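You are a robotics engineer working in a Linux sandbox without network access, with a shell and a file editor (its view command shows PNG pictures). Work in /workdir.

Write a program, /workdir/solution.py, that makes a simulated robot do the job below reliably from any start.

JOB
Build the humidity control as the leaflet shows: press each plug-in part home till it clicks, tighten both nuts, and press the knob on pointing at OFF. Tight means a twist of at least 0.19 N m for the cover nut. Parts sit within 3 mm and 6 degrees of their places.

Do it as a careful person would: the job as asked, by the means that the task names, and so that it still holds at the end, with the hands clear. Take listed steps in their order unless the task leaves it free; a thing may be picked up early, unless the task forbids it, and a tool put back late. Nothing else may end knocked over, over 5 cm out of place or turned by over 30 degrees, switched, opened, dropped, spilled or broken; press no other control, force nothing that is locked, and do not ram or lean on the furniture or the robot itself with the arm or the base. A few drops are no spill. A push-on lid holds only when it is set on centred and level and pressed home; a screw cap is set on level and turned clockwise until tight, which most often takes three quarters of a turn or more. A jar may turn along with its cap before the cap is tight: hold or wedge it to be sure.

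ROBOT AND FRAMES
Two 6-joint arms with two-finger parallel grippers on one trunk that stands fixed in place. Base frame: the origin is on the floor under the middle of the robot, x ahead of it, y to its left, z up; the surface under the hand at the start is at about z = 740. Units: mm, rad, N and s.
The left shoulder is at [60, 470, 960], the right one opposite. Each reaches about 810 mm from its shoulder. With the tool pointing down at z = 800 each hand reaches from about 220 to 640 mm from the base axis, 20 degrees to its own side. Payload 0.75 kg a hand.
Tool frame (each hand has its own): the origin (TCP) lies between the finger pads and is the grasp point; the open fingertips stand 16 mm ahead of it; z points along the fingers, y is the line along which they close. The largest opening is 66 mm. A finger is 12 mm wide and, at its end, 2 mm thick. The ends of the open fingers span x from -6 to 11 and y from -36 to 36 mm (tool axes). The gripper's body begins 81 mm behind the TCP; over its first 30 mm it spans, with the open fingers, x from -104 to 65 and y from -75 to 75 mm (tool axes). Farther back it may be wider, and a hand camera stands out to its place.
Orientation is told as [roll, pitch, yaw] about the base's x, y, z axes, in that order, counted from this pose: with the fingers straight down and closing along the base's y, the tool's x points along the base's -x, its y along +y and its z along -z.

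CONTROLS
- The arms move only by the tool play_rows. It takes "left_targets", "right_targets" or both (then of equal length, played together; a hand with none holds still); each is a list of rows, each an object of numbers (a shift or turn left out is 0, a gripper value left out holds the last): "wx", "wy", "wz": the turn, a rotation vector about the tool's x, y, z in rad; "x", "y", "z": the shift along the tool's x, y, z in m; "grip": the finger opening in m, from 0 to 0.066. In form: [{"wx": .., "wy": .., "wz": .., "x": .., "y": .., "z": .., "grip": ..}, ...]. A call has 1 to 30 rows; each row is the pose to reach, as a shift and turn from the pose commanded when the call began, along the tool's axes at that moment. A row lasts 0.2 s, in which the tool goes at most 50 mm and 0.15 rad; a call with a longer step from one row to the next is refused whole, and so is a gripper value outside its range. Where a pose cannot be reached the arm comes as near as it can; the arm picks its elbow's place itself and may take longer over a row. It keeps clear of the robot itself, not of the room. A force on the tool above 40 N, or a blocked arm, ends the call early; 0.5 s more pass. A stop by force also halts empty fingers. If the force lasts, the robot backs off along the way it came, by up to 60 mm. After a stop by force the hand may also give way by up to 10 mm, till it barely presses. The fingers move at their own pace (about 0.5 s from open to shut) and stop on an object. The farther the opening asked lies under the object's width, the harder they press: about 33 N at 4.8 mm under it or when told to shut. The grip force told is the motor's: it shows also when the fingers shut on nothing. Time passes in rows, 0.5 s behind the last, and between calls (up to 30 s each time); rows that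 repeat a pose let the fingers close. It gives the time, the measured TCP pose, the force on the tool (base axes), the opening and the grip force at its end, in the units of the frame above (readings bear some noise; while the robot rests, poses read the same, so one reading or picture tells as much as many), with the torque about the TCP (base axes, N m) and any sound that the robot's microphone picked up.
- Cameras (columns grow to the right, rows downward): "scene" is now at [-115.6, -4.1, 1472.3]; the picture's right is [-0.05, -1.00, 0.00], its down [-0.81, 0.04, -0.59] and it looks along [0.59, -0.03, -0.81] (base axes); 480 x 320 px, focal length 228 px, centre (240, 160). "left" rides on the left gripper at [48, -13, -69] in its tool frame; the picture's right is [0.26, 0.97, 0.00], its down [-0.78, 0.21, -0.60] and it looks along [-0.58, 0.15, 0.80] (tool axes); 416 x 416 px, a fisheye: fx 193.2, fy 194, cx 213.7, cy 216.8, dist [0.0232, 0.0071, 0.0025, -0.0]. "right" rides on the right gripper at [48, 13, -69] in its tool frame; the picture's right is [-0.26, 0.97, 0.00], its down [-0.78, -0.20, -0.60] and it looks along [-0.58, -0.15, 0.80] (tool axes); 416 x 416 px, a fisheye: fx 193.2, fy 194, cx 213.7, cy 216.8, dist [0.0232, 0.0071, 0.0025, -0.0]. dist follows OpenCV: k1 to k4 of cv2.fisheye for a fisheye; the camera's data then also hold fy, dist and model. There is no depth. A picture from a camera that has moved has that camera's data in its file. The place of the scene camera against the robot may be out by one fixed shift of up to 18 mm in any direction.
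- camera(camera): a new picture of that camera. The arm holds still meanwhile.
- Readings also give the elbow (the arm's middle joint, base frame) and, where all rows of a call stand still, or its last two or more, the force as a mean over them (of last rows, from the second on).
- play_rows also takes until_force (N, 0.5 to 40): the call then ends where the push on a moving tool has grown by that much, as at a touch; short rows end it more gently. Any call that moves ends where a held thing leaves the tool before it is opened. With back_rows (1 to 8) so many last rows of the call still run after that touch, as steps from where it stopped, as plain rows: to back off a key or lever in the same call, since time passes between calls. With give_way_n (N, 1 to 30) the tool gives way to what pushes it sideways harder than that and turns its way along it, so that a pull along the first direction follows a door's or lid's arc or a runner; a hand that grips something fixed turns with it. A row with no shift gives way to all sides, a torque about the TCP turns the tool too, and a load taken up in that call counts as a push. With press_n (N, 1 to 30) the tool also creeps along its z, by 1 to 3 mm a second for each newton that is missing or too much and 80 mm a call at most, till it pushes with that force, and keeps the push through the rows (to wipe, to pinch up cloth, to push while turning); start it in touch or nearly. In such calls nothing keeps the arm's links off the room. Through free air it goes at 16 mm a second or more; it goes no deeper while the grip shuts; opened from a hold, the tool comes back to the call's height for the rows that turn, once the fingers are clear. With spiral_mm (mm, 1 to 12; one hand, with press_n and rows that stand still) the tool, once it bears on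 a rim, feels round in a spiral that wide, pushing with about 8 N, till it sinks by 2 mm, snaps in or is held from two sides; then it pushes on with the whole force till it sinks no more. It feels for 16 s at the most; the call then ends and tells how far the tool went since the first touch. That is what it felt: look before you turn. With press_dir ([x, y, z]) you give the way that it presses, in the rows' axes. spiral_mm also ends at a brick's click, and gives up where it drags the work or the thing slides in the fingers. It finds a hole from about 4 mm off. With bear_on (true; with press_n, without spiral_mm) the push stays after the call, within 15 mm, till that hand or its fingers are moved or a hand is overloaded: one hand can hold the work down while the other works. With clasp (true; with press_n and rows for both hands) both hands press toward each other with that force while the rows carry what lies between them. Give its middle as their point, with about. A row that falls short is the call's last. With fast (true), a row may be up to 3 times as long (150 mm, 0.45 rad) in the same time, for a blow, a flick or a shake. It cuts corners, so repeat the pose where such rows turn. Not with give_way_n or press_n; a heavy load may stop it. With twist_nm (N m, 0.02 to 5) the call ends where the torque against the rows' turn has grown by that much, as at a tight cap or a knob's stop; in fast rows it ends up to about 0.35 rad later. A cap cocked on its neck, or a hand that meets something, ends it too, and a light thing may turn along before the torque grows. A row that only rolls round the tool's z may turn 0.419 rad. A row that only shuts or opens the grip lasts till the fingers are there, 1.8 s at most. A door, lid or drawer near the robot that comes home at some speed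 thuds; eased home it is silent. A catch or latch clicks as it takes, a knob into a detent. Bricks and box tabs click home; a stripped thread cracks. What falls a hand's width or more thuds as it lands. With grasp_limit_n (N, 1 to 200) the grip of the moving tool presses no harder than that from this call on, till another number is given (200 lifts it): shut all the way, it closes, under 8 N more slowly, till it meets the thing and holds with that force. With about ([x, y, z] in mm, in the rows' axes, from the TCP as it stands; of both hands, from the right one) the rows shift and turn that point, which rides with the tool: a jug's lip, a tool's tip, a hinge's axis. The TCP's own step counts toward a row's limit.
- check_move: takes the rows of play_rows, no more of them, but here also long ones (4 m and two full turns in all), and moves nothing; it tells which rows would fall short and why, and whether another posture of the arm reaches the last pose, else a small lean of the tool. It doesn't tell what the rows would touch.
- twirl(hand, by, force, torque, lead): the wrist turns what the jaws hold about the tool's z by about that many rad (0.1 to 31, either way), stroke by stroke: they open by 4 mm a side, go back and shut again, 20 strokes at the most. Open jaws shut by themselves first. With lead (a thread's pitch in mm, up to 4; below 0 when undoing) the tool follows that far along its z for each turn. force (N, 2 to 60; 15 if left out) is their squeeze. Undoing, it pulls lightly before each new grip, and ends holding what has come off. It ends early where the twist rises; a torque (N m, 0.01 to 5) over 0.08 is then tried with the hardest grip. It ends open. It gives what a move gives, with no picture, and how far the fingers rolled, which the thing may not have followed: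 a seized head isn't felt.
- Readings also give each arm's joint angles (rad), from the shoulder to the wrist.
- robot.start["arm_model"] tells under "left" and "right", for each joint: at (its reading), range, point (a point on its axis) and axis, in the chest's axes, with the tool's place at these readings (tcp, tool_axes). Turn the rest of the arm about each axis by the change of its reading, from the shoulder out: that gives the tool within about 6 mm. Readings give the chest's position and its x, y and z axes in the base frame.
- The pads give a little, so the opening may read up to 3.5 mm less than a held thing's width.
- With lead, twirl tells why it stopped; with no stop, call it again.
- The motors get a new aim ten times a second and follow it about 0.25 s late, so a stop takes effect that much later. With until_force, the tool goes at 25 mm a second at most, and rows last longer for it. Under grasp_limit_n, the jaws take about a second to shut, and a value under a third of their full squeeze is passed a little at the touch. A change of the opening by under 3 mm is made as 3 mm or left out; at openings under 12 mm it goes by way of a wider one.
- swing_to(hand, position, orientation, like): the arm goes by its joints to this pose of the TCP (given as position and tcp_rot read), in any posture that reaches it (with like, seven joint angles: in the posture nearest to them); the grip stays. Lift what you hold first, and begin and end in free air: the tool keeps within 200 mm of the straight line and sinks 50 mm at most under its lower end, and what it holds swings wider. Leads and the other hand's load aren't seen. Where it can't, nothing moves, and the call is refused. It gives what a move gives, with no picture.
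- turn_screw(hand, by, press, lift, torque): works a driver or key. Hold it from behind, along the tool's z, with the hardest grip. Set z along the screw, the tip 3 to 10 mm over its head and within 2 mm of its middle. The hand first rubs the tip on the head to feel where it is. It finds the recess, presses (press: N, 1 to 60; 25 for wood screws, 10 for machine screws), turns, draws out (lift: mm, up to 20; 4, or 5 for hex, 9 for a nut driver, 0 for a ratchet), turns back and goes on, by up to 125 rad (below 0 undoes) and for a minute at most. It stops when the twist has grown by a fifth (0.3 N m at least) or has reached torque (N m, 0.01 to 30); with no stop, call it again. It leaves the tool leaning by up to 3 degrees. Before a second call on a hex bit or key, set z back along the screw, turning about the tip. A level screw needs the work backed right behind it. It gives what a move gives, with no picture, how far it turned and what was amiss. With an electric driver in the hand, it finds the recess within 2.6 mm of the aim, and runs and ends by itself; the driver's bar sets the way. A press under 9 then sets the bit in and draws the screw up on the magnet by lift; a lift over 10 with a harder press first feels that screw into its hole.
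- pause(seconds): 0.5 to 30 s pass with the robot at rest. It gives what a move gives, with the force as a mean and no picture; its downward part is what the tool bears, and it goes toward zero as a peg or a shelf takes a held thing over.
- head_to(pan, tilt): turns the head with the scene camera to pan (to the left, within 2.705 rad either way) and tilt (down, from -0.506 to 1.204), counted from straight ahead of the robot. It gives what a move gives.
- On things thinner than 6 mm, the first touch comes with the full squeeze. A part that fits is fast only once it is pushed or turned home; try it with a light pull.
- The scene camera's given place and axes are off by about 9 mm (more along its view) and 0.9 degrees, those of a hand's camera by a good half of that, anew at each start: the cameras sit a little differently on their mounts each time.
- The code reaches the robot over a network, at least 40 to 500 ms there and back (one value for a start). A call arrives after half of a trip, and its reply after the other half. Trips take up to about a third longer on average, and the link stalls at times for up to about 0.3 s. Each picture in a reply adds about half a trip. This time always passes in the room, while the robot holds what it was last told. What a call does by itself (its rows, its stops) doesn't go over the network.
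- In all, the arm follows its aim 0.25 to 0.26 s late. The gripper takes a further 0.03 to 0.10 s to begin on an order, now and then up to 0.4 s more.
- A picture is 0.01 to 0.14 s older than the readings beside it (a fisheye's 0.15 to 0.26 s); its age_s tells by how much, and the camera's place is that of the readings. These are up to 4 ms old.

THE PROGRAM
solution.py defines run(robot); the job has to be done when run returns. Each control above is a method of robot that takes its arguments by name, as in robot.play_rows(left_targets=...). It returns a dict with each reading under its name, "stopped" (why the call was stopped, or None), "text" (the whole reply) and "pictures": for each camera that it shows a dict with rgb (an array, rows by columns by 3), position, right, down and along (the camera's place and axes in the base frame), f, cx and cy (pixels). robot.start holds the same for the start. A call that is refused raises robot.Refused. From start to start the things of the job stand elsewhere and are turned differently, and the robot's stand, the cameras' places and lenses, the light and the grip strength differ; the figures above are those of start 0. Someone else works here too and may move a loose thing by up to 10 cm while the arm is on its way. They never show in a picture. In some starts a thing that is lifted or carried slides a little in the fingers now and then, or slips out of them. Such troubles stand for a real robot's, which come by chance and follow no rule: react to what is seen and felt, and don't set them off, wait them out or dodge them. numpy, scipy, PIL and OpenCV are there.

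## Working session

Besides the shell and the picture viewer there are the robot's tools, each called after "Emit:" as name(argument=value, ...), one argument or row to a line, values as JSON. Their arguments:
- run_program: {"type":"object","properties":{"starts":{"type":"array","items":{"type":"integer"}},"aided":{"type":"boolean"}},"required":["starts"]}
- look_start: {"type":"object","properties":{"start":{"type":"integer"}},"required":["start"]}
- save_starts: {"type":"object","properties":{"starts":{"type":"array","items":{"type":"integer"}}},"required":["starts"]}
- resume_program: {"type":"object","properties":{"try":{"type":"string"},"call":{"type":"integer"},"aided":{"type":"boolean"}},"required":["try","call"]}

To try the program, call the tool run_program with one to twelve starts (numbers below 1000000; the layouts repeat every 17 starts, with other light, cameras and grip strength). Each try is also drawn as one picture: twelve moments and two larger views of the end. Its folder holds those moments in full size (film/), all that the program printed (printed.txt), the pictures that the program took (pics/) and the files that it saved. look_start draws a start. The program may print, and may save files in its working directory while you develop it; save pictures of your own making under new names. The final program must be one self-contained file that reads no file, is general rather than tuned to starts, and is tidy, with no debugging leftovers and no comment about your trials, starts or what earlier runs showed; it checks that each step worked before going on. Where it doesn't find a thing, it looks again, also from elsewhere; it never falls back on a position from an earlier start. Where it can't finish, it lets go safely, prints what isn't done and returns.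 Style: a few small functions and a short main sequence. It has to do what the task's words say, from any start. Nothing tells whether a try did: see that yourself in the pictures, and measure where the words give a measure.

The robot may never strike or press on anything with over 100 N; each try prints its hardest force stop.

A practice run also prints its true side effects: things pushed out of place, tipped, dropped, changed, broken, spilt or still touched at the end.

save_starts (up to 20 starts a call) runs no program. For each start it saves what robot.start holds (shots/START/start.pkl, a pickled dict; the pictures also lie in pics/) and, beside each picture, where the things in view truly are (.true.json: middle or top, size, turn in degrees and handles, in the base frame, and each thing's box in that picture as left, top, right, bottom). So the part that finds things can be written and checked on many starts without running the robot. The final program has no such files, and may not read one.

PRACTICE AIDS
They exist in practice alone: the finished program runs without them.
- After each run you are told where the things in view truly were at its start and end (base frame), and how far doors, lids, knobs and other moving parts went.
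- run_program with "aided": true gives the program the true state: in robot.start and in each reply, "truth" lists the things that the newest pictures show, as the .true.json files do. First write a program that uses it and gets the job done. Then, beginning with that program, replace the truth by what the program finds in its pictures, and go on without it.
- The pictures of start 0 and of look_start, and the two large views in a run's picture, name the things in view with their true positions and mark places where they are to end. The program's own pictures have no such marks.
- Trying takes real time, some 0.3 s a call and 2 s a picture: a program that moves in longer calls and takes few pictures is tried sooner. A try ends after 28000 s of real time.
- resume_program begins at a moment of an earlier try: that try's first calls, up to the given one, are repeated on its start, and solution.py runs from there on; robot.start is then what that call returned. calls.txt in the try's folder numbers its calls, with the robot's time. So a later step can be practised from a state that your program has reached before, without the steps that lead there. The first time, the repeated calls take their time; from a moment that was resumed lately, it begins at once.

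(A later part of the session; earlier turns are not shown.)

```bash
cd /workdir; cat src/f_parts.py src/g_plan.py
```

```text
# ---------------------------------------------------------------- the parts, and the ways to hold them

def grasps(pinches, leans):
    """Tool poses, widths and costs for (closing axis, width, point, cost) pinches, leaning about that axis."""
    tools, widths, costs = [], [], []
    for closing, width, point, cost in pinches:
        down = -X if abs(closing[2]) > 0.5 else -Z
        along = about(closing, np.radians(leans)) @ down
        axes = np.stack([np.cross(closing, along), np.broadcast_to(closing, along.shape), along], -1)
        tools += list(pose(point - axes @ PINCH, axes))
        widths, costs = widths + [width] * len(leans), costs + [cost] * len(leans)
    return np.array(tools), np.array(widths), np.array(costs)


def round_pinches(diameter, height, cost=0.0, count=24):
    return [(axes[:, 0], diameter, Z * height, cost) for axes in about(Z, np.arange(count) * 2 * np.pi / count)]


class Part:
    """A part: its shape and colour, how it can be held and can lie, where it belongs, and where it is."""

    def __init__(self, name, shape, colour, ways, rests, twins, seat, rise=45, weight=0.0):
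        self.name, self.shape, self.colour, self.rise, self.weight = name, shape, colour, rise, weight
        self.grasps, self.widths, self.costs = ways
        self.middle = (shape.corners.min(0) + shape.corners.max(0)) / 2
        self.size = np.ptp(shape.corners, axis=0)
        self.small = bool(self.size.max() < 50)
        self.round = self.small and twins != 2
        self.rests = turn(np.radians(rests))
        self.twins = pose(axes=about(Z, np.arange(twins) * 2 * np.pi / twins))
        self.skin = skin(shape.solids[:2], 3 if self.small else 6)
        self.underside = self.skin[self.skin[:, 2] < 2]
        self.facets = shape.facets(self.size.max() / 7 if self.small else 12)
        self.seat, self.pose, self.information, self.fitted = pose(CASE_PLACE) @ seat, None, None, False
        self.misses, self.taken_from = [], None

    @property
    def centre(self):
        return apply(self.pose, self.middle)

    def flipped(self, at):
        return at @ pose(2 * self.middle * (0, 1, 1), turn(X * np.pi))

    def is_seated(self, above=2.5):
        """Whether the part is at its seat, or at most so far above it."""
        miss = difference(self.pose, self.seat @ self.twins)
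        askew = np.linalg.norm(miss[:, 3:] * (1, 1, len(self.twins) < 3), axis=1).min()
        return np.hypot(*miss[0, :2]) < 2.5 and -2.5 < miss[0, 2] < above and askew < np.radians(5.5)

    def is_in_pocket(self):
        """Whether a plug-in part stands on its foot, as in a pocket or a socket."""
        return len(self.twins) == 2 and self.pose[2, 2] > 0.9

    def face(self, direction):
        """The normal of the part's side that is nearest to a direction, both in its own frame."""
        flat = len(self.twins) == 2 or abs(direction[2]) > 0.7
        return unit(direction * (np.abs(direction) == np.abs(direction).max() if flat else (1, 1, 0)))

    def squeezed(self, hold):
        """The pose in the tool's frame that the part takes when the fingers shut on it."""
        hold = twisted(hold, np.r_[0, 0, 0, np.cross(hold[:3, :3] @ self.face(hold[1, :3]), Y)], PINCH)
        return shifted(hold, -Y * apply(hold, self.middle)[1])

    def resting(self, axes, x, y, level):
        """Poses with these axes, the middle over x and y and the lowest corner at that level."""
        place = -axes @ self.middle + (x, y, 0)
        place[..., 2] = level - (axes[..., 2, :] @ self.shape.corners.T).min(-1)
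        return pose(place, axes)


def plug_in(name, size, colour, socket):
    depth, width, height = size
    spots = [(Y, width, X * off, abs(off) / 5)
             for off in (0, 2.5, -2.5, 6, -6, 9.5, -9.5) if abs(off) < max(depth / 2 - 4, 3)]
    spots += [(X, depth, Y * off, 0.3 + abs(off) / 5) for off in (0, 6, -6) if size == RELAY or not off]
    pinches = [(side * axis, across, Z * level + off, cost + extra) for side in (-1, 1)
               for axis, across, off, cost in spots for level, extra in ((height - 10, 0), (height - 5, 0.6))]
    pinches += [(side * Z, height, Z * height / 2, 1) for side in (-1, 1)]
    rests = [(0, 0, 0), (0, 90, 0), (90, 0, 0), (180, 0, 0)]
    return Part(name, plug_in_shape(size, colour), colour, grasps(pinches, np.arange(-180, 180, 5)), rests, 2,
                pose((*socket, PCB_LEVEL + SOCKET_FLOOR)))


def ceiling(points):
    """Points under the cover, raised to its inside and left out where it has holes."""
    inside = np.all(np.abs(points[:, :2]) < (64, 99), 1, keepdims=True)
    from_holes = np.hypot(points[:, :1], points[:, 1:2] - (0, *STUDS)).min(1)
    return (points + inside * Z * (COVER_TOP - 3))[from_holes > 8]


def all_parts():
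    upright, leans = [(0, 0, 0)], np.arange(-80, 81, 5)
    pinches = [pinch for size in ((22, 7, 0), (22, 11, 1), (6, 32, 1), (6, 52, 2)) for pinch in round_pinches(*size)]
    pcb = Part("circuit board", pcb_shape(), BOARD_GREEN, grasps(pinches, leans), upright, 1, pose(Z * PCB_LEVEL),
               rise=70, weight=0.6)
    pinches = round_pinches(48.6, 56.5) + round_pinches(48.6, 59, 2.5)
    cover = Part("cover", cover_shape(), WHITE, grasps(pinches, leans), upright, 1, pose(Z * COVER_LEVEL),
                 rise=90, weight=2.3)
    nuts = [Part(f"{side} nut", nut_shape(), BRASS, grasps(round_pinches(24.7, 8), np.arange(-180, 180, 10)),
                 upright + [(90, 0, 0), (180, 0, 0)], 24, pose((0, y, COVER_LEVEL + COVER_TOP)))
            for side, y in zip(("left", "right"), STUDS)]
    knob = Part("knob", knob_shape(), SLATE, grasps(round_pinches(31.2, 11), np.arange(-180, 180, 10)),
                upright + [(90, 0, 0), (180, 0, 0)], 1, pose(Z * (COVER_LEVEL + KNOB_LEVEL)))
    knob.costs += 4 * (knob.grasps[:, 2, :3] @ unit(np.array([44, 0, -74])) < 0.55)  # the camera has to see the pointer
    cover.underside = ceiling(cover.underside)
    return pcb, [plug_in(*row) for row in PLUG_INS], cover, nuts, knob


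# ---------------------------------------------------------------- planning where a hand can go

MARGINS = (0, 1, 2, 3.5, 6, 10)
BERTH, WIDE_BERTH = np.array([[np.inf, 6, 2.5, 1, 0.4, 0.1, 0], [np.inf, np.inf, np.inf, np.inf, 3, 0.7, 0]])
TAKE_GAP, RELEASE_GAP, LIFT, SAFE_LEVEL, REGRASP_COST = 9, 5, 32, 105, 5


class Relief:
    """The heights of things seen from above, a cell a millimetre, grown by each of the margins."""
    CORNER, CELLS = np.array([-400, -640]), np.array([800, 1280])

    def __init__(self, things):
        self.heights = np.full(self.CELLS, -500, np.float32)
        solids = [apply(at, corners) for shape, at in things for corners, _ in shape.solids]
        for corners in sorted(solids, key=lambda points: points[:, 2].max()):
            outline = cv2.convexHull(np.int32((corners[:, :2] - self.CORNER)[:, ::-1] * 8))
            cv2.fillConvexPoly(self.heights, outline, corners[:, 2].max(), shift=3)
        self.trimmed, self.widened = (change(self.heights, np.ones((3, 3))) for change in (cv2.erode, cv2.dilate))
        brushes = [np.uint8(np.hypot(*np.mgrid[-10:11, -10:11]) <= margin) for margin in MARGINS]
        self.layers = np.dstack([cv2.dilate(self.heights, b) + 0.4 * m for b, m in zip(brushes, MARGINS)])

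    def cells(self, points):
        return tuple(np.moveaxis(np.clip(np.int32(points[..., :2] - self.CORNER + 0.5), 0, self.CELLS - 1), -1, 0))

    def crowding(self, points, berth=BERTH):
        """A cost for each cloud of points that grows as it nears something, and is infinite if it touches."""
        return berth[(points[..., 2:] > self.layers[self.cells(points)]).all(-2).sum(-1)]

    def headroom(self, part, at):
        """How far a part has to go straight up to be clear of all that is under it or in it."""
        points = apply(at, part.skin)
        heights = self.layers[self.cells(points)][:, -2]
        return np.max(heights + 4 - points[:, 2], where=heights < WALL_HEIGHT, initial=0)

    def free_spots(self):
        """The roomiest place on the kit board in each of several bands across it."""
        room = cv2.distanceTransform(np.uint8(self.heights < 0.5) & np.uint8(self.heights > -0.5), cv2.DIST_L2, 5)
        x, y = np.mgrid[-135:91:5, -350:351:5].reshape(2, -1)
        room = room[self.cells(np.c_[x, y])]
        best = [np.argmax(room * (np.abs(y - band) <= 50) * (1 + (x < -40))) for band in range(-300, 301, 100)]
        return [(x[i], y[i]) for i in best + [np.argmax(room * (y < 0))]]


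class Hand:
    """Points all over a gripper."""

    def __init__(self, camera):
        wedges, knuckles = finger_solids(0)
        fingers = [np.vstack([skin(wedges[k:k + 1], 2.5), skin(knuckles[k::2], 5)]) for k in (0, 1)]
        self.points, self.sides = np.vstack(fingers), np.repeat([-1, 1], [len(points) for points in fingers])
        self.palm, self.bulk = skin(palm_solids(camera), 8), skin(palm_solids(camera), 100)
        outside = np.vstack([self.fingers(66), self.palm])
        self.hull = outside[ConvexHull(outside).vertices]

    def fingers(self, openings):
        return self.points + (np.asarray(openings)[..., None] * self.sides / 2)[..., None] * Y

    def crowding(self, relief, tools, openings):
        """The relief's cost for the hand. The palm has to keep further off, as a stud could pass between its points."""
        return np.maximum(relief.crowding(apply(tools, self.fingers(openings))),
                          relief.crowding(apply(tools, self.palm), WIDE_BERTH))

    def lowest(self, tools):
        return (tools[..., 2, :3] @ self.hull.T).min(-1) + tools[..., 2, 3]


def tilt(tools):
    return np.degrees(np.arccos(np.clip(-tools[..., 2, 2], -1, 1)))


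def leaning(bearings, tilts, rolls=(0, 180)):
    """Tool axes for every bearing, tilt and roll (degrees); with no roll, the camera is below the fingers."""
    axes = about(Z, np.radians(bearings))[:, None, None] @ about(Y, np.pi - np.radians(tilts))[:, None]
    return (axes @ about(Z, np.radians(rolls))).reshape(-1, 3, 3)


def near_body(arm, joints):
    """Whether the hand would meet the beam in front of the robot, or the foot of an arm."""
    x, y, z = apply(forward(arm.sign, joints), arm.hand.bulk).T
    return np.any((x < 174) & (z < 838) | (x < 150) & (z < 960) & (np.abs(y) > 380), 0)


def posture_cost(arm, tools, floor=TABLE_TOP, rise=50):
    """A cost for each tool pose, and the way up from it, that grows near the ends of the joints' ranges."""
    cost = np.full(tools.shape[:-2], np.inf)
    likely = (tilt(tools) < 81) & (arm.hand.lowest(tools) > floor)
    tools = tools[likely]
    joints = arm.model.joints(tools)
    margin = np.minimum(slack(joints), 3 * slack(arm.model.joints(shifted(tools, rise * Z))))
    near = (margin > 0) & (tools[:, 0, 3] < 0)
    margin[near] *= ~near_body(arm, joints[near])
    weakness = 20 * np.maximum(joints[:, 1] - HIGHEST[1] + 0.13, 0) + 12 * np.maximum(0.85 - joints[:, 2], 0)
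    tightness = np.where(margin > 0.012, 0.05 / np.maximum(margin, 0.012), np.inf)
    cost[likely] = tightness + weakness + (tilt(tools) / 55) ** 4
    return cost


def resting_places(part, relief):
    """Poses in which the part could be put down for another grasp, and how unsteady each is."""
    yaws = about(Z, np.radians(np.arange(0, 360, 30 if part.small else 15)))
    spins = about(Z, np.radians(np.arange(0, 360, 60 if part.round else 180)))
    rests = part.rests[:1] if part.round and part.pose[2, 2] > 0.7 else part.rests
    poses, costs = ([pose(STAND_PLACE)], [0]) if part.name == "circuit board" else ([], [])
    for rest, (x, y) in itertools.product(rests, relief.free_spots()):
        extent = np.abs(rest) @ part.size
        axes = yaws[:, None] @ rest @ (spins[:1] if abs(rest[2, 2]) > 0.5 else spins)
        places = part.resting(axes.reshape(-1, 3, 3), x, y, 0)
        room = relief.crowding(apply(shifted(places, 4.2 * Z), part.skin))
        poses += list(places[room < 0.5])
        costs += list(room[room < 0.5] + 2 * max(extent[2] / extent[:2].min() - 1, 0) ** 2)
    return np.reshape(poses, (-1, 4, 4)), np.array(costs)


def starting_poses(part, held):
    """Poses at which to aim a grasp, with the play in the fingers and the cost of each. The fingers square up
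    a part that lies askew, and can take it a little high."""
    skews = (0, -10, 10, -20, 20, -30, 30) if len(part.twins) == 2 and not held else (0,)
    skew, high = np.array(list(itertools.product(skews, (0, 2) if part.small and not held else (0,)))).T
    poses = [twisted(part.pose, np.r_[0, 0, h, 0, 0, np.radians(s)], part.centre) for s, h in zip(skew, high)]
    return np.array(poses), TAKE_GAP + 0.35 * np.abs(skew) - 1.5 * high, 1.5 * (skew / 10) ** 2 + 1.5 * high


def mistrust(part, tools):
    """A cost for each tool pose that is like one that has failed."""
    cost = np.zeros(tools.shape[:-2])
    for miss in part.misses:
        near = np.linalg.norm(tools[..., :3, 3] - miss[:3, 3], axis=-1) < 12
        cost += 3.5 * near * (np.sum(tools[..., :3, :3] * miss[:3, :3], (-2, -1)) > 2.95)
    return cost


def level_crossing(arm, part, hold, start, end, relief):
    """Joint angles that carry a large part from one pose to another without tipping it; None if there are none."""
    twist, share = difference(end, start), np.linspace(0, 1, 21)[:, None]
    arch, inward = np.sqrt(4 * share * (1 - share)), unit((arm.shoulder - start[:3, 3]) * (1, 1, 0))
    straight = np.linspace(*arm.joints_for(np.array([start, end]) @ inverse(hold)), 21)
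    routes = [straight - lift * arch * (0, 1, 0, 0, -0.5, 0) for lift in (0.04, 0.08, 0.12)]
    spins = twist[3:], twist[3:] - 2 * np.pi * unit(twist[3:])
    for spin, bow, rise, lag in itertools.product(spins, (0, 50, 100, 150), (0, 25, 50, 75), (1, 2)):
        places = start[:3, 3] + share ** lag * twist[:3] + arch * (bow * inward + rise * Z)
        routes.append(arm.joints_for(pose(places, turn(share * spin) @ start[:3, :3]) @ inverse(hold)))
    best, least = None, 1000
    for joints in routes:
        loads, steps = arm.drift @ arm.model.tool(joints) @ hold, np.diff(joints, axis=0)
        lean, room = 180 - tilt(loads), np.minimum(slack(joints) + 0.08, 0.3) * ~near_body(arm, joints)
        if np.abs(steps).max() < 0.8 and lean.max() < lean[0] + 15 and room[1:].min() > 0:
            points = apply(loads[1:], part.skin[::3])
            crowding = 10 * relief.crowding(points) + 0.3 * np.minimum(relief.crowding(points - 20 * Z), 6)
            length = np.linalg.norm(np.diff(loads[:, :3, 3], axis=0), axis=1).sum()
            cost = np.sum(0.2 / room[1:] + crowding) + 5 * np.sum(steps ** 2) + length / 100 + lean.mean() / 2
            best, least = (joints[1:], cost) if cost < least else (best, least)
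    return best


def ways_to_hold(part, hand, holder):
    """Tool poses on the part, with the width and the cost of each; a present hold comes last."""
    if holder:
        ways = np.concatenate([part.grasps, [inverse(holder.hold)]])
        return ways, np.r_[part.widths, holder.opening], np.r_[part.costs, 0]
    if part.small:
        return part.grasps, part.widths, part.costs
    own = Relief([(part.shape, np.eye(4))])
    crowding = [hand.crowding(own, way, width + TAKE_GAP) for way, width in zip(part.grasps, part.widths)]
    return part.grasps, part.widths, part.costs + crowding


def add_crowding(costs, arms, relief, tools, openings):
    """Add to each arm's row of costs how near its hand comes to things."""
    for arm, row in zip(arms, costs):
        open_to = np.flatnonzero(np.isfinite(row))
        for some in np.array_split(open_to, 1 + len(open_to) // 40):
            row[some] += arm.hand.crowding(relief, tools[some], openings[some])


def plan(arms, part, relief, goals):
    """The next move on the cheapest way to a goal: arm, grasp, opening, the pose to carry the part to, and
    whether that is a goal; None if there is no way. If an arm holds the part, the way begins with that hold."""
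    holder = next((arm for arm in arms if arm.load is part), None)
    ways, widths, way_costs = ways_to_hold(part, arms[0].hand, holder)
    starts, start_gaps, start_costs = starting_poses(part, holder)
    places, place_costs = resting_places(part, relief)
    states = np.concatenate([starts, goals, places])
    first_goal, first_place = len(starts), len(starts) + len(goals)
    gaps = np.r_[start_gaps, [RELEASE_GAP] * len(goals), [TAKE_GAP] * len(places)]
    costs = np.empty((len(states), len(arms), len(ways)), np.float32)
    for i, state in enumerate(states):
        tools, floor = state @ ways, TABLE_TOP if i < first_place else 0.5
        rise = 35 if i < first_goal else part.rise if i < first_place else 45
        costs[i] = [posture_cost(arm, tools, floor, rise) + way_costs + mistrust(part, tools) for arm in arms]
        if i < first_goal:
            costs[i] += start_costs[i] + (tools[:, 2, 1] / 0.5) ** 4
    checked = np.zeros(len(states), bool)
    if holder:
        costs[0], checked[0] = np.inf, True
        costs[0, arms.index(holder), -1] = 0
        costs[1:, 1 - arms.index(holder), -1] = np.inf
    while route := cheapest_route(costs.reshape(len(states), -1), first_goal, first_place, place_costs + REGRASP_COST):
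        fresh = next((state for state, _ in route if not checked[state]), None)
        if fresh is not None:
            add_crowding(costs[fresh], arms, relief, states[fresh] @ ways, widths + gaps[fresh])
            checked[fresh] = True
            continue
        (start, action), (end, _) = route[:2]
        side, way = divmod(action, len(ways))
        rises = [max(relief.headroom(part, states[start]), 0 if holder else LIFT),
                 part.rise + 4 if end < first_place else 25]
        over = shifted(states[[start, end]], np.outer(rises, Z))
        if part.small or level_crossing(arms[side], part, inverse(ways[way]), *over, relief) is not None:
            grasp = inverse(part.pose) @ states[start] @ ways[way]
            return arms[side], grasp, widths[way] + gaps[start], states[end], end < first_place
        costs[end, side, way] = np.inf


def cheapest_route(costs, first_goal, first_place, place_costs):
    """(state, grasp) pairs from a start to a goal, where costs[state, grasp] is paid at both ends of each move."""
    to_go = np.full((5, len(costs)), np.inf)
    to_go[:, first_goal:first_place] = 0
    holding = [(costs + to_go[0, :, None]).min(0)]
    for stops in range(1, len(to_go)):
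        to_go[stops, first_place:] = (costs[first_place:] + holding[-1]).min(1) + place_costs
        holding.append((costs + to_go[stops, :, None]).min(0))
    state = (costs[:first_goal] + holding[-1]).min(1).argmin()
    if not np.isfinite(costs[state] + holding[-1]).any():
        return None
    route = []
    for stops in reversed(range(len(to_go))):
        route.append((state, (costs[state] + holding[stops]).argmin()))
        state = (costs[:, route[-1][1]] + to_go[stops]).argmin()
        if state < first_place:
            return route + [(state, None)]
```

```bash
cd /workdir; cat src/j_moves.py
```

```text
# ---------------------------------------------------------------- taking a part and putting it down

def lifted(tool, height):
    """The tool's pose moved up in the plane between its fingers."""
    return shifted(tool, height * unit(Z - tool[:3, 1] * tool[2, 1]))


def take(bench, arm, part, grasp, opening):
    """Pick a part up, unless a close look shows that it lies otherwise than the grasp was meant for."""
    planned = part.pose
    bench.travel(arm, lifted(planned @ grasp, 32), opening)
    bench.confirm(part, bench.look(arm))
    if distance(part.pose, planned)[1] > 25:
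        return
    tool = part.pose @ grasp
    for height in (18, 9, 3):
        arm.step(lifted(tool, height))
    arm.settle(tool, 1.2, 5, 1.3)
    hold = part.squeezed(inverse(arm.tool) @ part.pose)
    arm.grip(0)
    if not opening - 26 < arm.opening < opening - 3 or arm.opening < 3:
        raise Setback(f"the fingers missed the {part.name}")
    arm.load, arm.width, arm.hold, arm.first_hold = part, arm.opening, hold, hold
    arm.heard, part.taken_from = "", part.pose
    if not part.is_in_pocket():
        arm.step(shifted(arm.tool, 12 * Z))
    elif not arm.pull_out():
        arm.load = None
        raise Setback(f"the {part.name} is caught in its pocket")
    arm.step(shifted(arm.tool, (LIFT - 12) * Z))
    bench.check_hold(arm)


def holding(arm, goal, height):
    """The tool's pose that has the load so high over a goal."""
    return shifted(goal, height * Z) @ inverse(arm.hold)


def height_over(arm, goal):
    return (arm.tool @ arm.hold)[2, 3] - goal[2, 3]


def bring(bench, arm, goal, heights):
    """Carry the load over the goal and down to the last of the heights, looking on the way."""
    bench.travel(arm, holding(arm, goal, heights[0]))
    for height in heights[1:]:
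        bench.check_hold(arm)
        arm.settle(holding(arm, goal, height), 1.2, 3, 2.5)
    arm.settle(holding(arm, goal, heights[-1]), 0.9, 3, 3)


def withdraw(arm, gap):
    arm.grip(arm.opening + gap + 1)
    arm.load, tool = None, arm.tool
    for height in (8, 20, 36):
        arm.step(lifted(tool, height), 6)


def put_down(bench, arm, place):
    part = arm.load
    bring(bench, arm, place, (25, 10, 4))
    arm.step(holding(arm, place, -2))
    part.pose = shifted(place, (apply(arm.tool @ arm.hold, part.middle) - apply(place, part.middle)) * (1, 1, 0))
    part.information = spread((3, 3, 0.2), (0.3, 0.3, 5))
    withdraw(arm, TAKE_GAP)
    bench.confirm(part, bench.look(arm))


def let_go(bench, arm):
    """Put the load down on a free spot, tilted as it is."""
    part, relief = arm.load, bench.relief()
    axes = about(Z, np.radians(np.arange(0, 360, 15))) @ (arm.tool @ arm.hold)[:3, :3]
    places = np.concatenate([part.resting(axes, x, y, 0) for x, y in relief.free_spots()])
    places = shifted(places, np.maximum(4 - arm.hand.lowest(places @ inverse(arm.hold)), 0)[:, None] * Z)
    tools = places @ inverse(arm.hold)
    crowding = arm.hand.crowding(relief, tools, arm.opening + TAKE_GAP)
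    crowding += relief.crowding(apply(shifted(places, 4.2 * Z), part.skin))
    put_down(bench, arm, places[np.argmin(posture_cost(arm, tools) + np.minimum(crowding, 100))])


def best_touch(bench, part, tracks, rolls):
    """A cost, an arm and the poses in which its shut fingertips follow the best of some tracks of points."""
    before, after, axes = bench.relief(), bench.relief(part), leaning(np.arange(0, 360, 5), np.arange(0, 61, 3), rolls)
    corners = np.array(list(itertools.product((-1.3, 8.7), (-1.3, 1.3), [FINGERTIP])))
    tips = corners[(axes[:, 2] @ corners.T).argmin(1)]
    tools, options = pose(-(axes @ tips[..., None])[..., 0], axes), [(np.inf, None, None)]
    for arm, track in itertools.product(bench.arms, tracks):
        paths = shifted(tools[:, None], track)
        costs = posture_cost(arm, paths, rise=30).max(1) + mistrust(part, paths[:, 0])
        costs += (track[-1] - track[0]) @ unit(part.centre - arm.shoulder) / 15
        for i in np.argsort(costs)[:min(np.isfinite(costs).sum(), 1200 // len(tracks))]:
            if np.isfinite(crowding := arm.hand.crowding(before, paths[i, 0], 0)):
                options.append((costs[i] + max(crowding, *arm.hand.crowding(after, paths[i], 0)), arm, paths[i]))
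    return min(options, key=lambda option: option[0])


def touch(bench, part, tracks, rolls):
    """Set the shut fingertips at the beginning of the best track; returns the arm and its poses along that."""
    _, arm, path = best_touch(bench, part, tracks, rolls)
    if arm is None:
        raise Setback(f"the {part.name} is out of reach")
    bench.travel(arm, shifted(path[0], 25 * Z), 0)
    bench.look(arm)
    arm.step(shifted(path[0], 10 * Z))
    arm.settle(path[0], 1, 4)
    arm.hold = pose(PINCH)
    return arm, path


def shoving_tracks(part, relief):
    """Tracks that begin low beside a part and push it along where it has room."""
    points = apply(part.pose, part.skin) - part.centre
    for way, length in itertools.product(about(Z, np.radians(np.arange(0, 360, 15)))[:, 0], (40, 70)):
        middles = part.centre + way * np.arange(0, length + 1, 10)[:, None]
        if -190 < middles[-1, 0] < 150 and relief.crowding(points + middles[:, None] + 3 * Z).max() < 2:
            yield middles + way * (np.min(points @ way) - 6) + Z * (points[:, 2].min() + 6)


def shove(bench, part):
    """Push a part that cannot be grasped toward an arm."""
    arm, path = touch(bench, part, list(shoving_tracks(part, bench.relief(part))), (-25, 0, 25, 155, 180, 205))
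    for tool in path[1:]:
        arm.step(tool)
    arm.step(shifted(path[-2], 20 * Z))
    before, part.pose = part.pose, None
    bench.find(part, shifted(before, path[-2, :3, 3] - path[0, :3, 3]))
    if distance(part.pose, before)[0] < 5:
        part.misses.append(path[0])
        raise Setback(f"the {part.name} did not move")


# ---------------------------------------------------------------- fitting a part

def lower(bench, arm, goal):
    """Thread the circuit board or the cover over the studs and down onto its seat."""
    part, top = arm.load, arm.load.rise
    bring(bench, arm, goal, (top + 4, top - 2))
    for height in np.linspace(top - 9, 1, 9):
        if height > 25:
            bench.check_hold(arm)
        arm.settle(holding(arm, goal, height), 1.1, 3, 3)
        if height_over(arm, goal) > height + 5:
            arm.seek(3)
    arm.push(3)
    if height_over(arm, goal) > 3:
        arm.seek(3)
    arm.push(0)
    if height_over(arm, goal) > 3:
        raise Setback(f"the {part.name} did not go down")
    part.pose, part.fitted, part.information = goal, True, spread(1, 0.5)
    withdraw(arm, RELEASE_GAP + 3)


def is_astray(arm, goal):
    miss = difference(arm.tool @ arm.hold, goal)
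    return np.hypot(*miss[:2]) > 3.5 or np.linalg.norm(miss[3:]) > 0.12


def nudges(arm):
    """Small level shifts to try in turn. They reach further along the camera's sight, which tells depth poorly."""
    sight = arm.tool[:3, :3] @ unit(PINCH - arm.model.mount[:3, 3]) * (1, 1, 0)
    ring = np.vstack([np.zeros((2, 3)), 1.3 * about(Z, np.arange(5) * 0.8 * np.pi)[:, 0]])
    return ring + np.outer(0.8 * sight @ sight + 0.6 * ring @ sight, sight)


def landings(bench, arm, goal, depth):
    """Set the load lightly on a socket or a pin of that depth; when asked again, a little to another side."""
    bring(bench, arm, goal, depth + np.array([26, 12]))
    strays = 0
    for aim in shifted(goal, nudges(arm)):
        arm.settle(holding(arm, aim, depth + 5.5), 1, 3, 2)
        bench.check_hold(arm)
        arm.settle(holding(arm, aim, depth + 2.5), 0.6, 4, 2.5)
        if not is_astray(arm, aim):
            arm.push(3, holding(arm, aim, depth))
            arm.push(3)
        if is_astray(arm, aim):
            strays += 1
        else:
            yield
        arm.push(0)
        arm.step(shifted(arm.tool, (depth + 4 - height_over(arm, goal)) * Z))
        if strays > 2:
            break
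    raise Setback(f"the {arm.load.name} did not go in")


def press(arm, rim=np.inf):
    """Push harder and harder till there is a click, or the tool slides away or stands firm above the level of a rim.
    Returns the highest force."""
    start, extra, highest = arm.tool, -3, 0
    try:
        for force in (12, 20, 28, 35):
            went = difference(arm.tool, start)
            on_rim = force > 20 and went[2] > -0.5 and arm.tool[2, 3] > rim
            if "snap" in arm.heard or np.hypot(*went[:2]) > 3.5 or on_rim:
                break
            arm.push(force + extra)
            extra, highest = np.clip(extra + force - arm.force[2], -9, 6), max(highest, arm.force[2])
    except Setback:
        arm.resume()
    arm.push(0)
    return highest


def press_home(bench, arm, goal):
    """Press the load in till it clicks. An arm at full stretch is too weak, and leaves that to shut fingertips."""
    part = arm.load
    depth = SHAFT_DEPTH if part.round else FOOT - 0.4
    for attempt, _ in enumerate(landings(bench, arm, goal, depth)):
        stretched = arm.joints[1] > HIGHEST[1] - 0.1
        force = press(arm, np.inf if stretched or attempt > 2 else holding(arm, goal, depth - 2.1)[2, 3])
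        entered = height_over(arm, goal) < depth - 1.2 and not is_astray(arm, goal)
        if "snap" in arm.heard or stretched and force < 29 and entered:
            break
    part.pose, part.fitted = goal, "snap" in arm.heard
    withdraw(arm, RELEASE_GAP)
    if not part.fitted:
        arm, path = touch(bench, part, [apply(goal, [Z * (part.size[2] + 1)])], (0, 180))
        arm.heard = ""
        press(arm)
        part.fitted = "snap" in arm.heard
        arm.step(shifted(path[0], 25 * Z))
    if not part.fitted:
        raise Setback(f"the {part.name} did not click")


def set_on(bench, arm, goal):
    """Slide a nut down its stud to where the thread begins."""
    nut, start = arm.load, shifted(goal, THREAD * Z)
    for _ in landings(bench, arm, start, STUD_TOP - start[2, 3]):
        arm.push(4)
        if height_over(arm, start) < 3 and not is_astray(arm, start):
            break
    arm.push(0)
    nut.pose, nut.fitted, nut.information = goal, True, spread((0.3, 0.3, 3), 0.3)
    withdraw(arm, RELEASE_GAP + 3)


def best_stroke(bench, nut):
    """The arm, and its tool poses round the nut, that make the easiest long clockwise stroke."""
    ways, relief, options = grasps([(Y, None, Z * 8.5, 0)], np.arange(-45, 46, 5))[0], bench.relief(nut), []
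    tools = nut.pose @ pose(axes=about(-Z, np.radians(np.arange(0, 660, 6)))) @ ways[:, None]
    for arm, arc in itertools.product(bench.arms, tools):
        jumps = np.abs(np.diff(arm.model.joints(arc), axis=0)).max(1) > 0.3
        costs = posture_cost(arm, arc, rise=25) + np.r_[np.where(jumps, np.inf, 0), 0]
        costs[costs < 5] += arm.hand.crowding(relief, arc[costs < 5], STROKE_OPENING)
        costs += 1 + 0.2 * bench.is_parked(arm)
        options += [(costs[first:first + count].mean() / count, arm, arc[first:first + count])
                    for first in range(60) for count in (10, 16, 22, 28, 37, 46)]
    return min(options, key=lambda option: option[0])[1:]


def grip_nut(arm, path):
    """Grip the nut; returns the aims that turn it along a path of joint angles."""
    arm.grip(0)
    if not 19 < arm.opening < 27:
        raise Setback("the fingers missed the nut")
    start = arm.aim.copy()
    start[1] = arm.joints[1] + arm.leads(arm.joints)[1, 1] + 0.004  # the shoulder bears down, so the nut is not lifted
    return np.minimum(start + path - path[0], HIGHEST - 0.002)


def release_nut(arm):
    stopped = arm.reply["stopped"]
    arm.grip(STROKE_OPENING)
    if stopped:
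        arm.resume()


def run_down(arm, path):
    """Turn the nut briskly by one stroke; returns whether it has begun to resist."""
    aims = grip_nut(arm, path)
    with contextlib.suppress(Setback):
        arm.play(aims[3::3], twist_nm=TIGHT, fast=True)
    snug = "torque" in (arm.reply["stopped"] or "") or arm.twist > TIGHT + WRIST_FRICTION
    release_nut(arm)
    return snug


def pull_tight(arm, path, needed):
    """Turn the nut in small steps till the twist read at rest is as needed or the fingers slip; returns its peak.
    No twist stop is used here, since the wrist turns back after one and would ease the nut."""
    aims, peak = grip_nut(arm, path), 0
    with contextlib.suppress(Setback):
        for aim in [aim for a, b in zip(aims, aims[1:]) for aim in ((a + b) / 2, b)]:
            arm.play([aim] * 2)
            peak = max(peak, arm.twist)
            if peak >= needed or arm.twist < peak - TIGHT:
                break
    release_nut(arm)
    return peak


def tighten(bench, nut):
    """Turn a nut clockwise, stroke by stroke, till it bears well over the tight twist plus the wrist's friction."""
    arm, arc = best_stroke(bench, nut)
    bench.travel(arm, lifted(arc[0], 25), STROKE_OPENING)
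    bench.confirm(nut, bench.look(arm))
    arm.step(lifted(arc[0], 8))
    arm.step(arc[0])
    path, lead = arm.joints_for(arc), arm.leads(arm.joints).mean(0)
    first, snug, reserve = 0, False, 0.13
    for _ in range(14 * 60 // len(arc)):
        if not arm.settle(arc[first], 1.4, 3):
            continue
        if snug:
            needed = TIGHT + WRIST_FRICTION + reserve
            peak = pull_tight(arm, path[first:first + 10], needed)
            if peak >= needed:
                return withdraw(arm, 2)
            first, snug = 3 - first, peak > TIGHT  # the next grip meets the nut's flats at another angle
            reserve *= 0.75 if snug else 1  # a weak grip slips before the whole reserve is reached
        else:
            snug = run_down(arm, path[first:])
        reached = np.linalg.norm(path - arm.joints, axis=1).argmin()
        arm.play(path[first:max(reached, first + 1):3][::-1] + lead, fast=True)
        lead = lead + 0.7 * (path[first] - arm.joints)
    raise Setback(f"the {nut.name} did not get tight")
```

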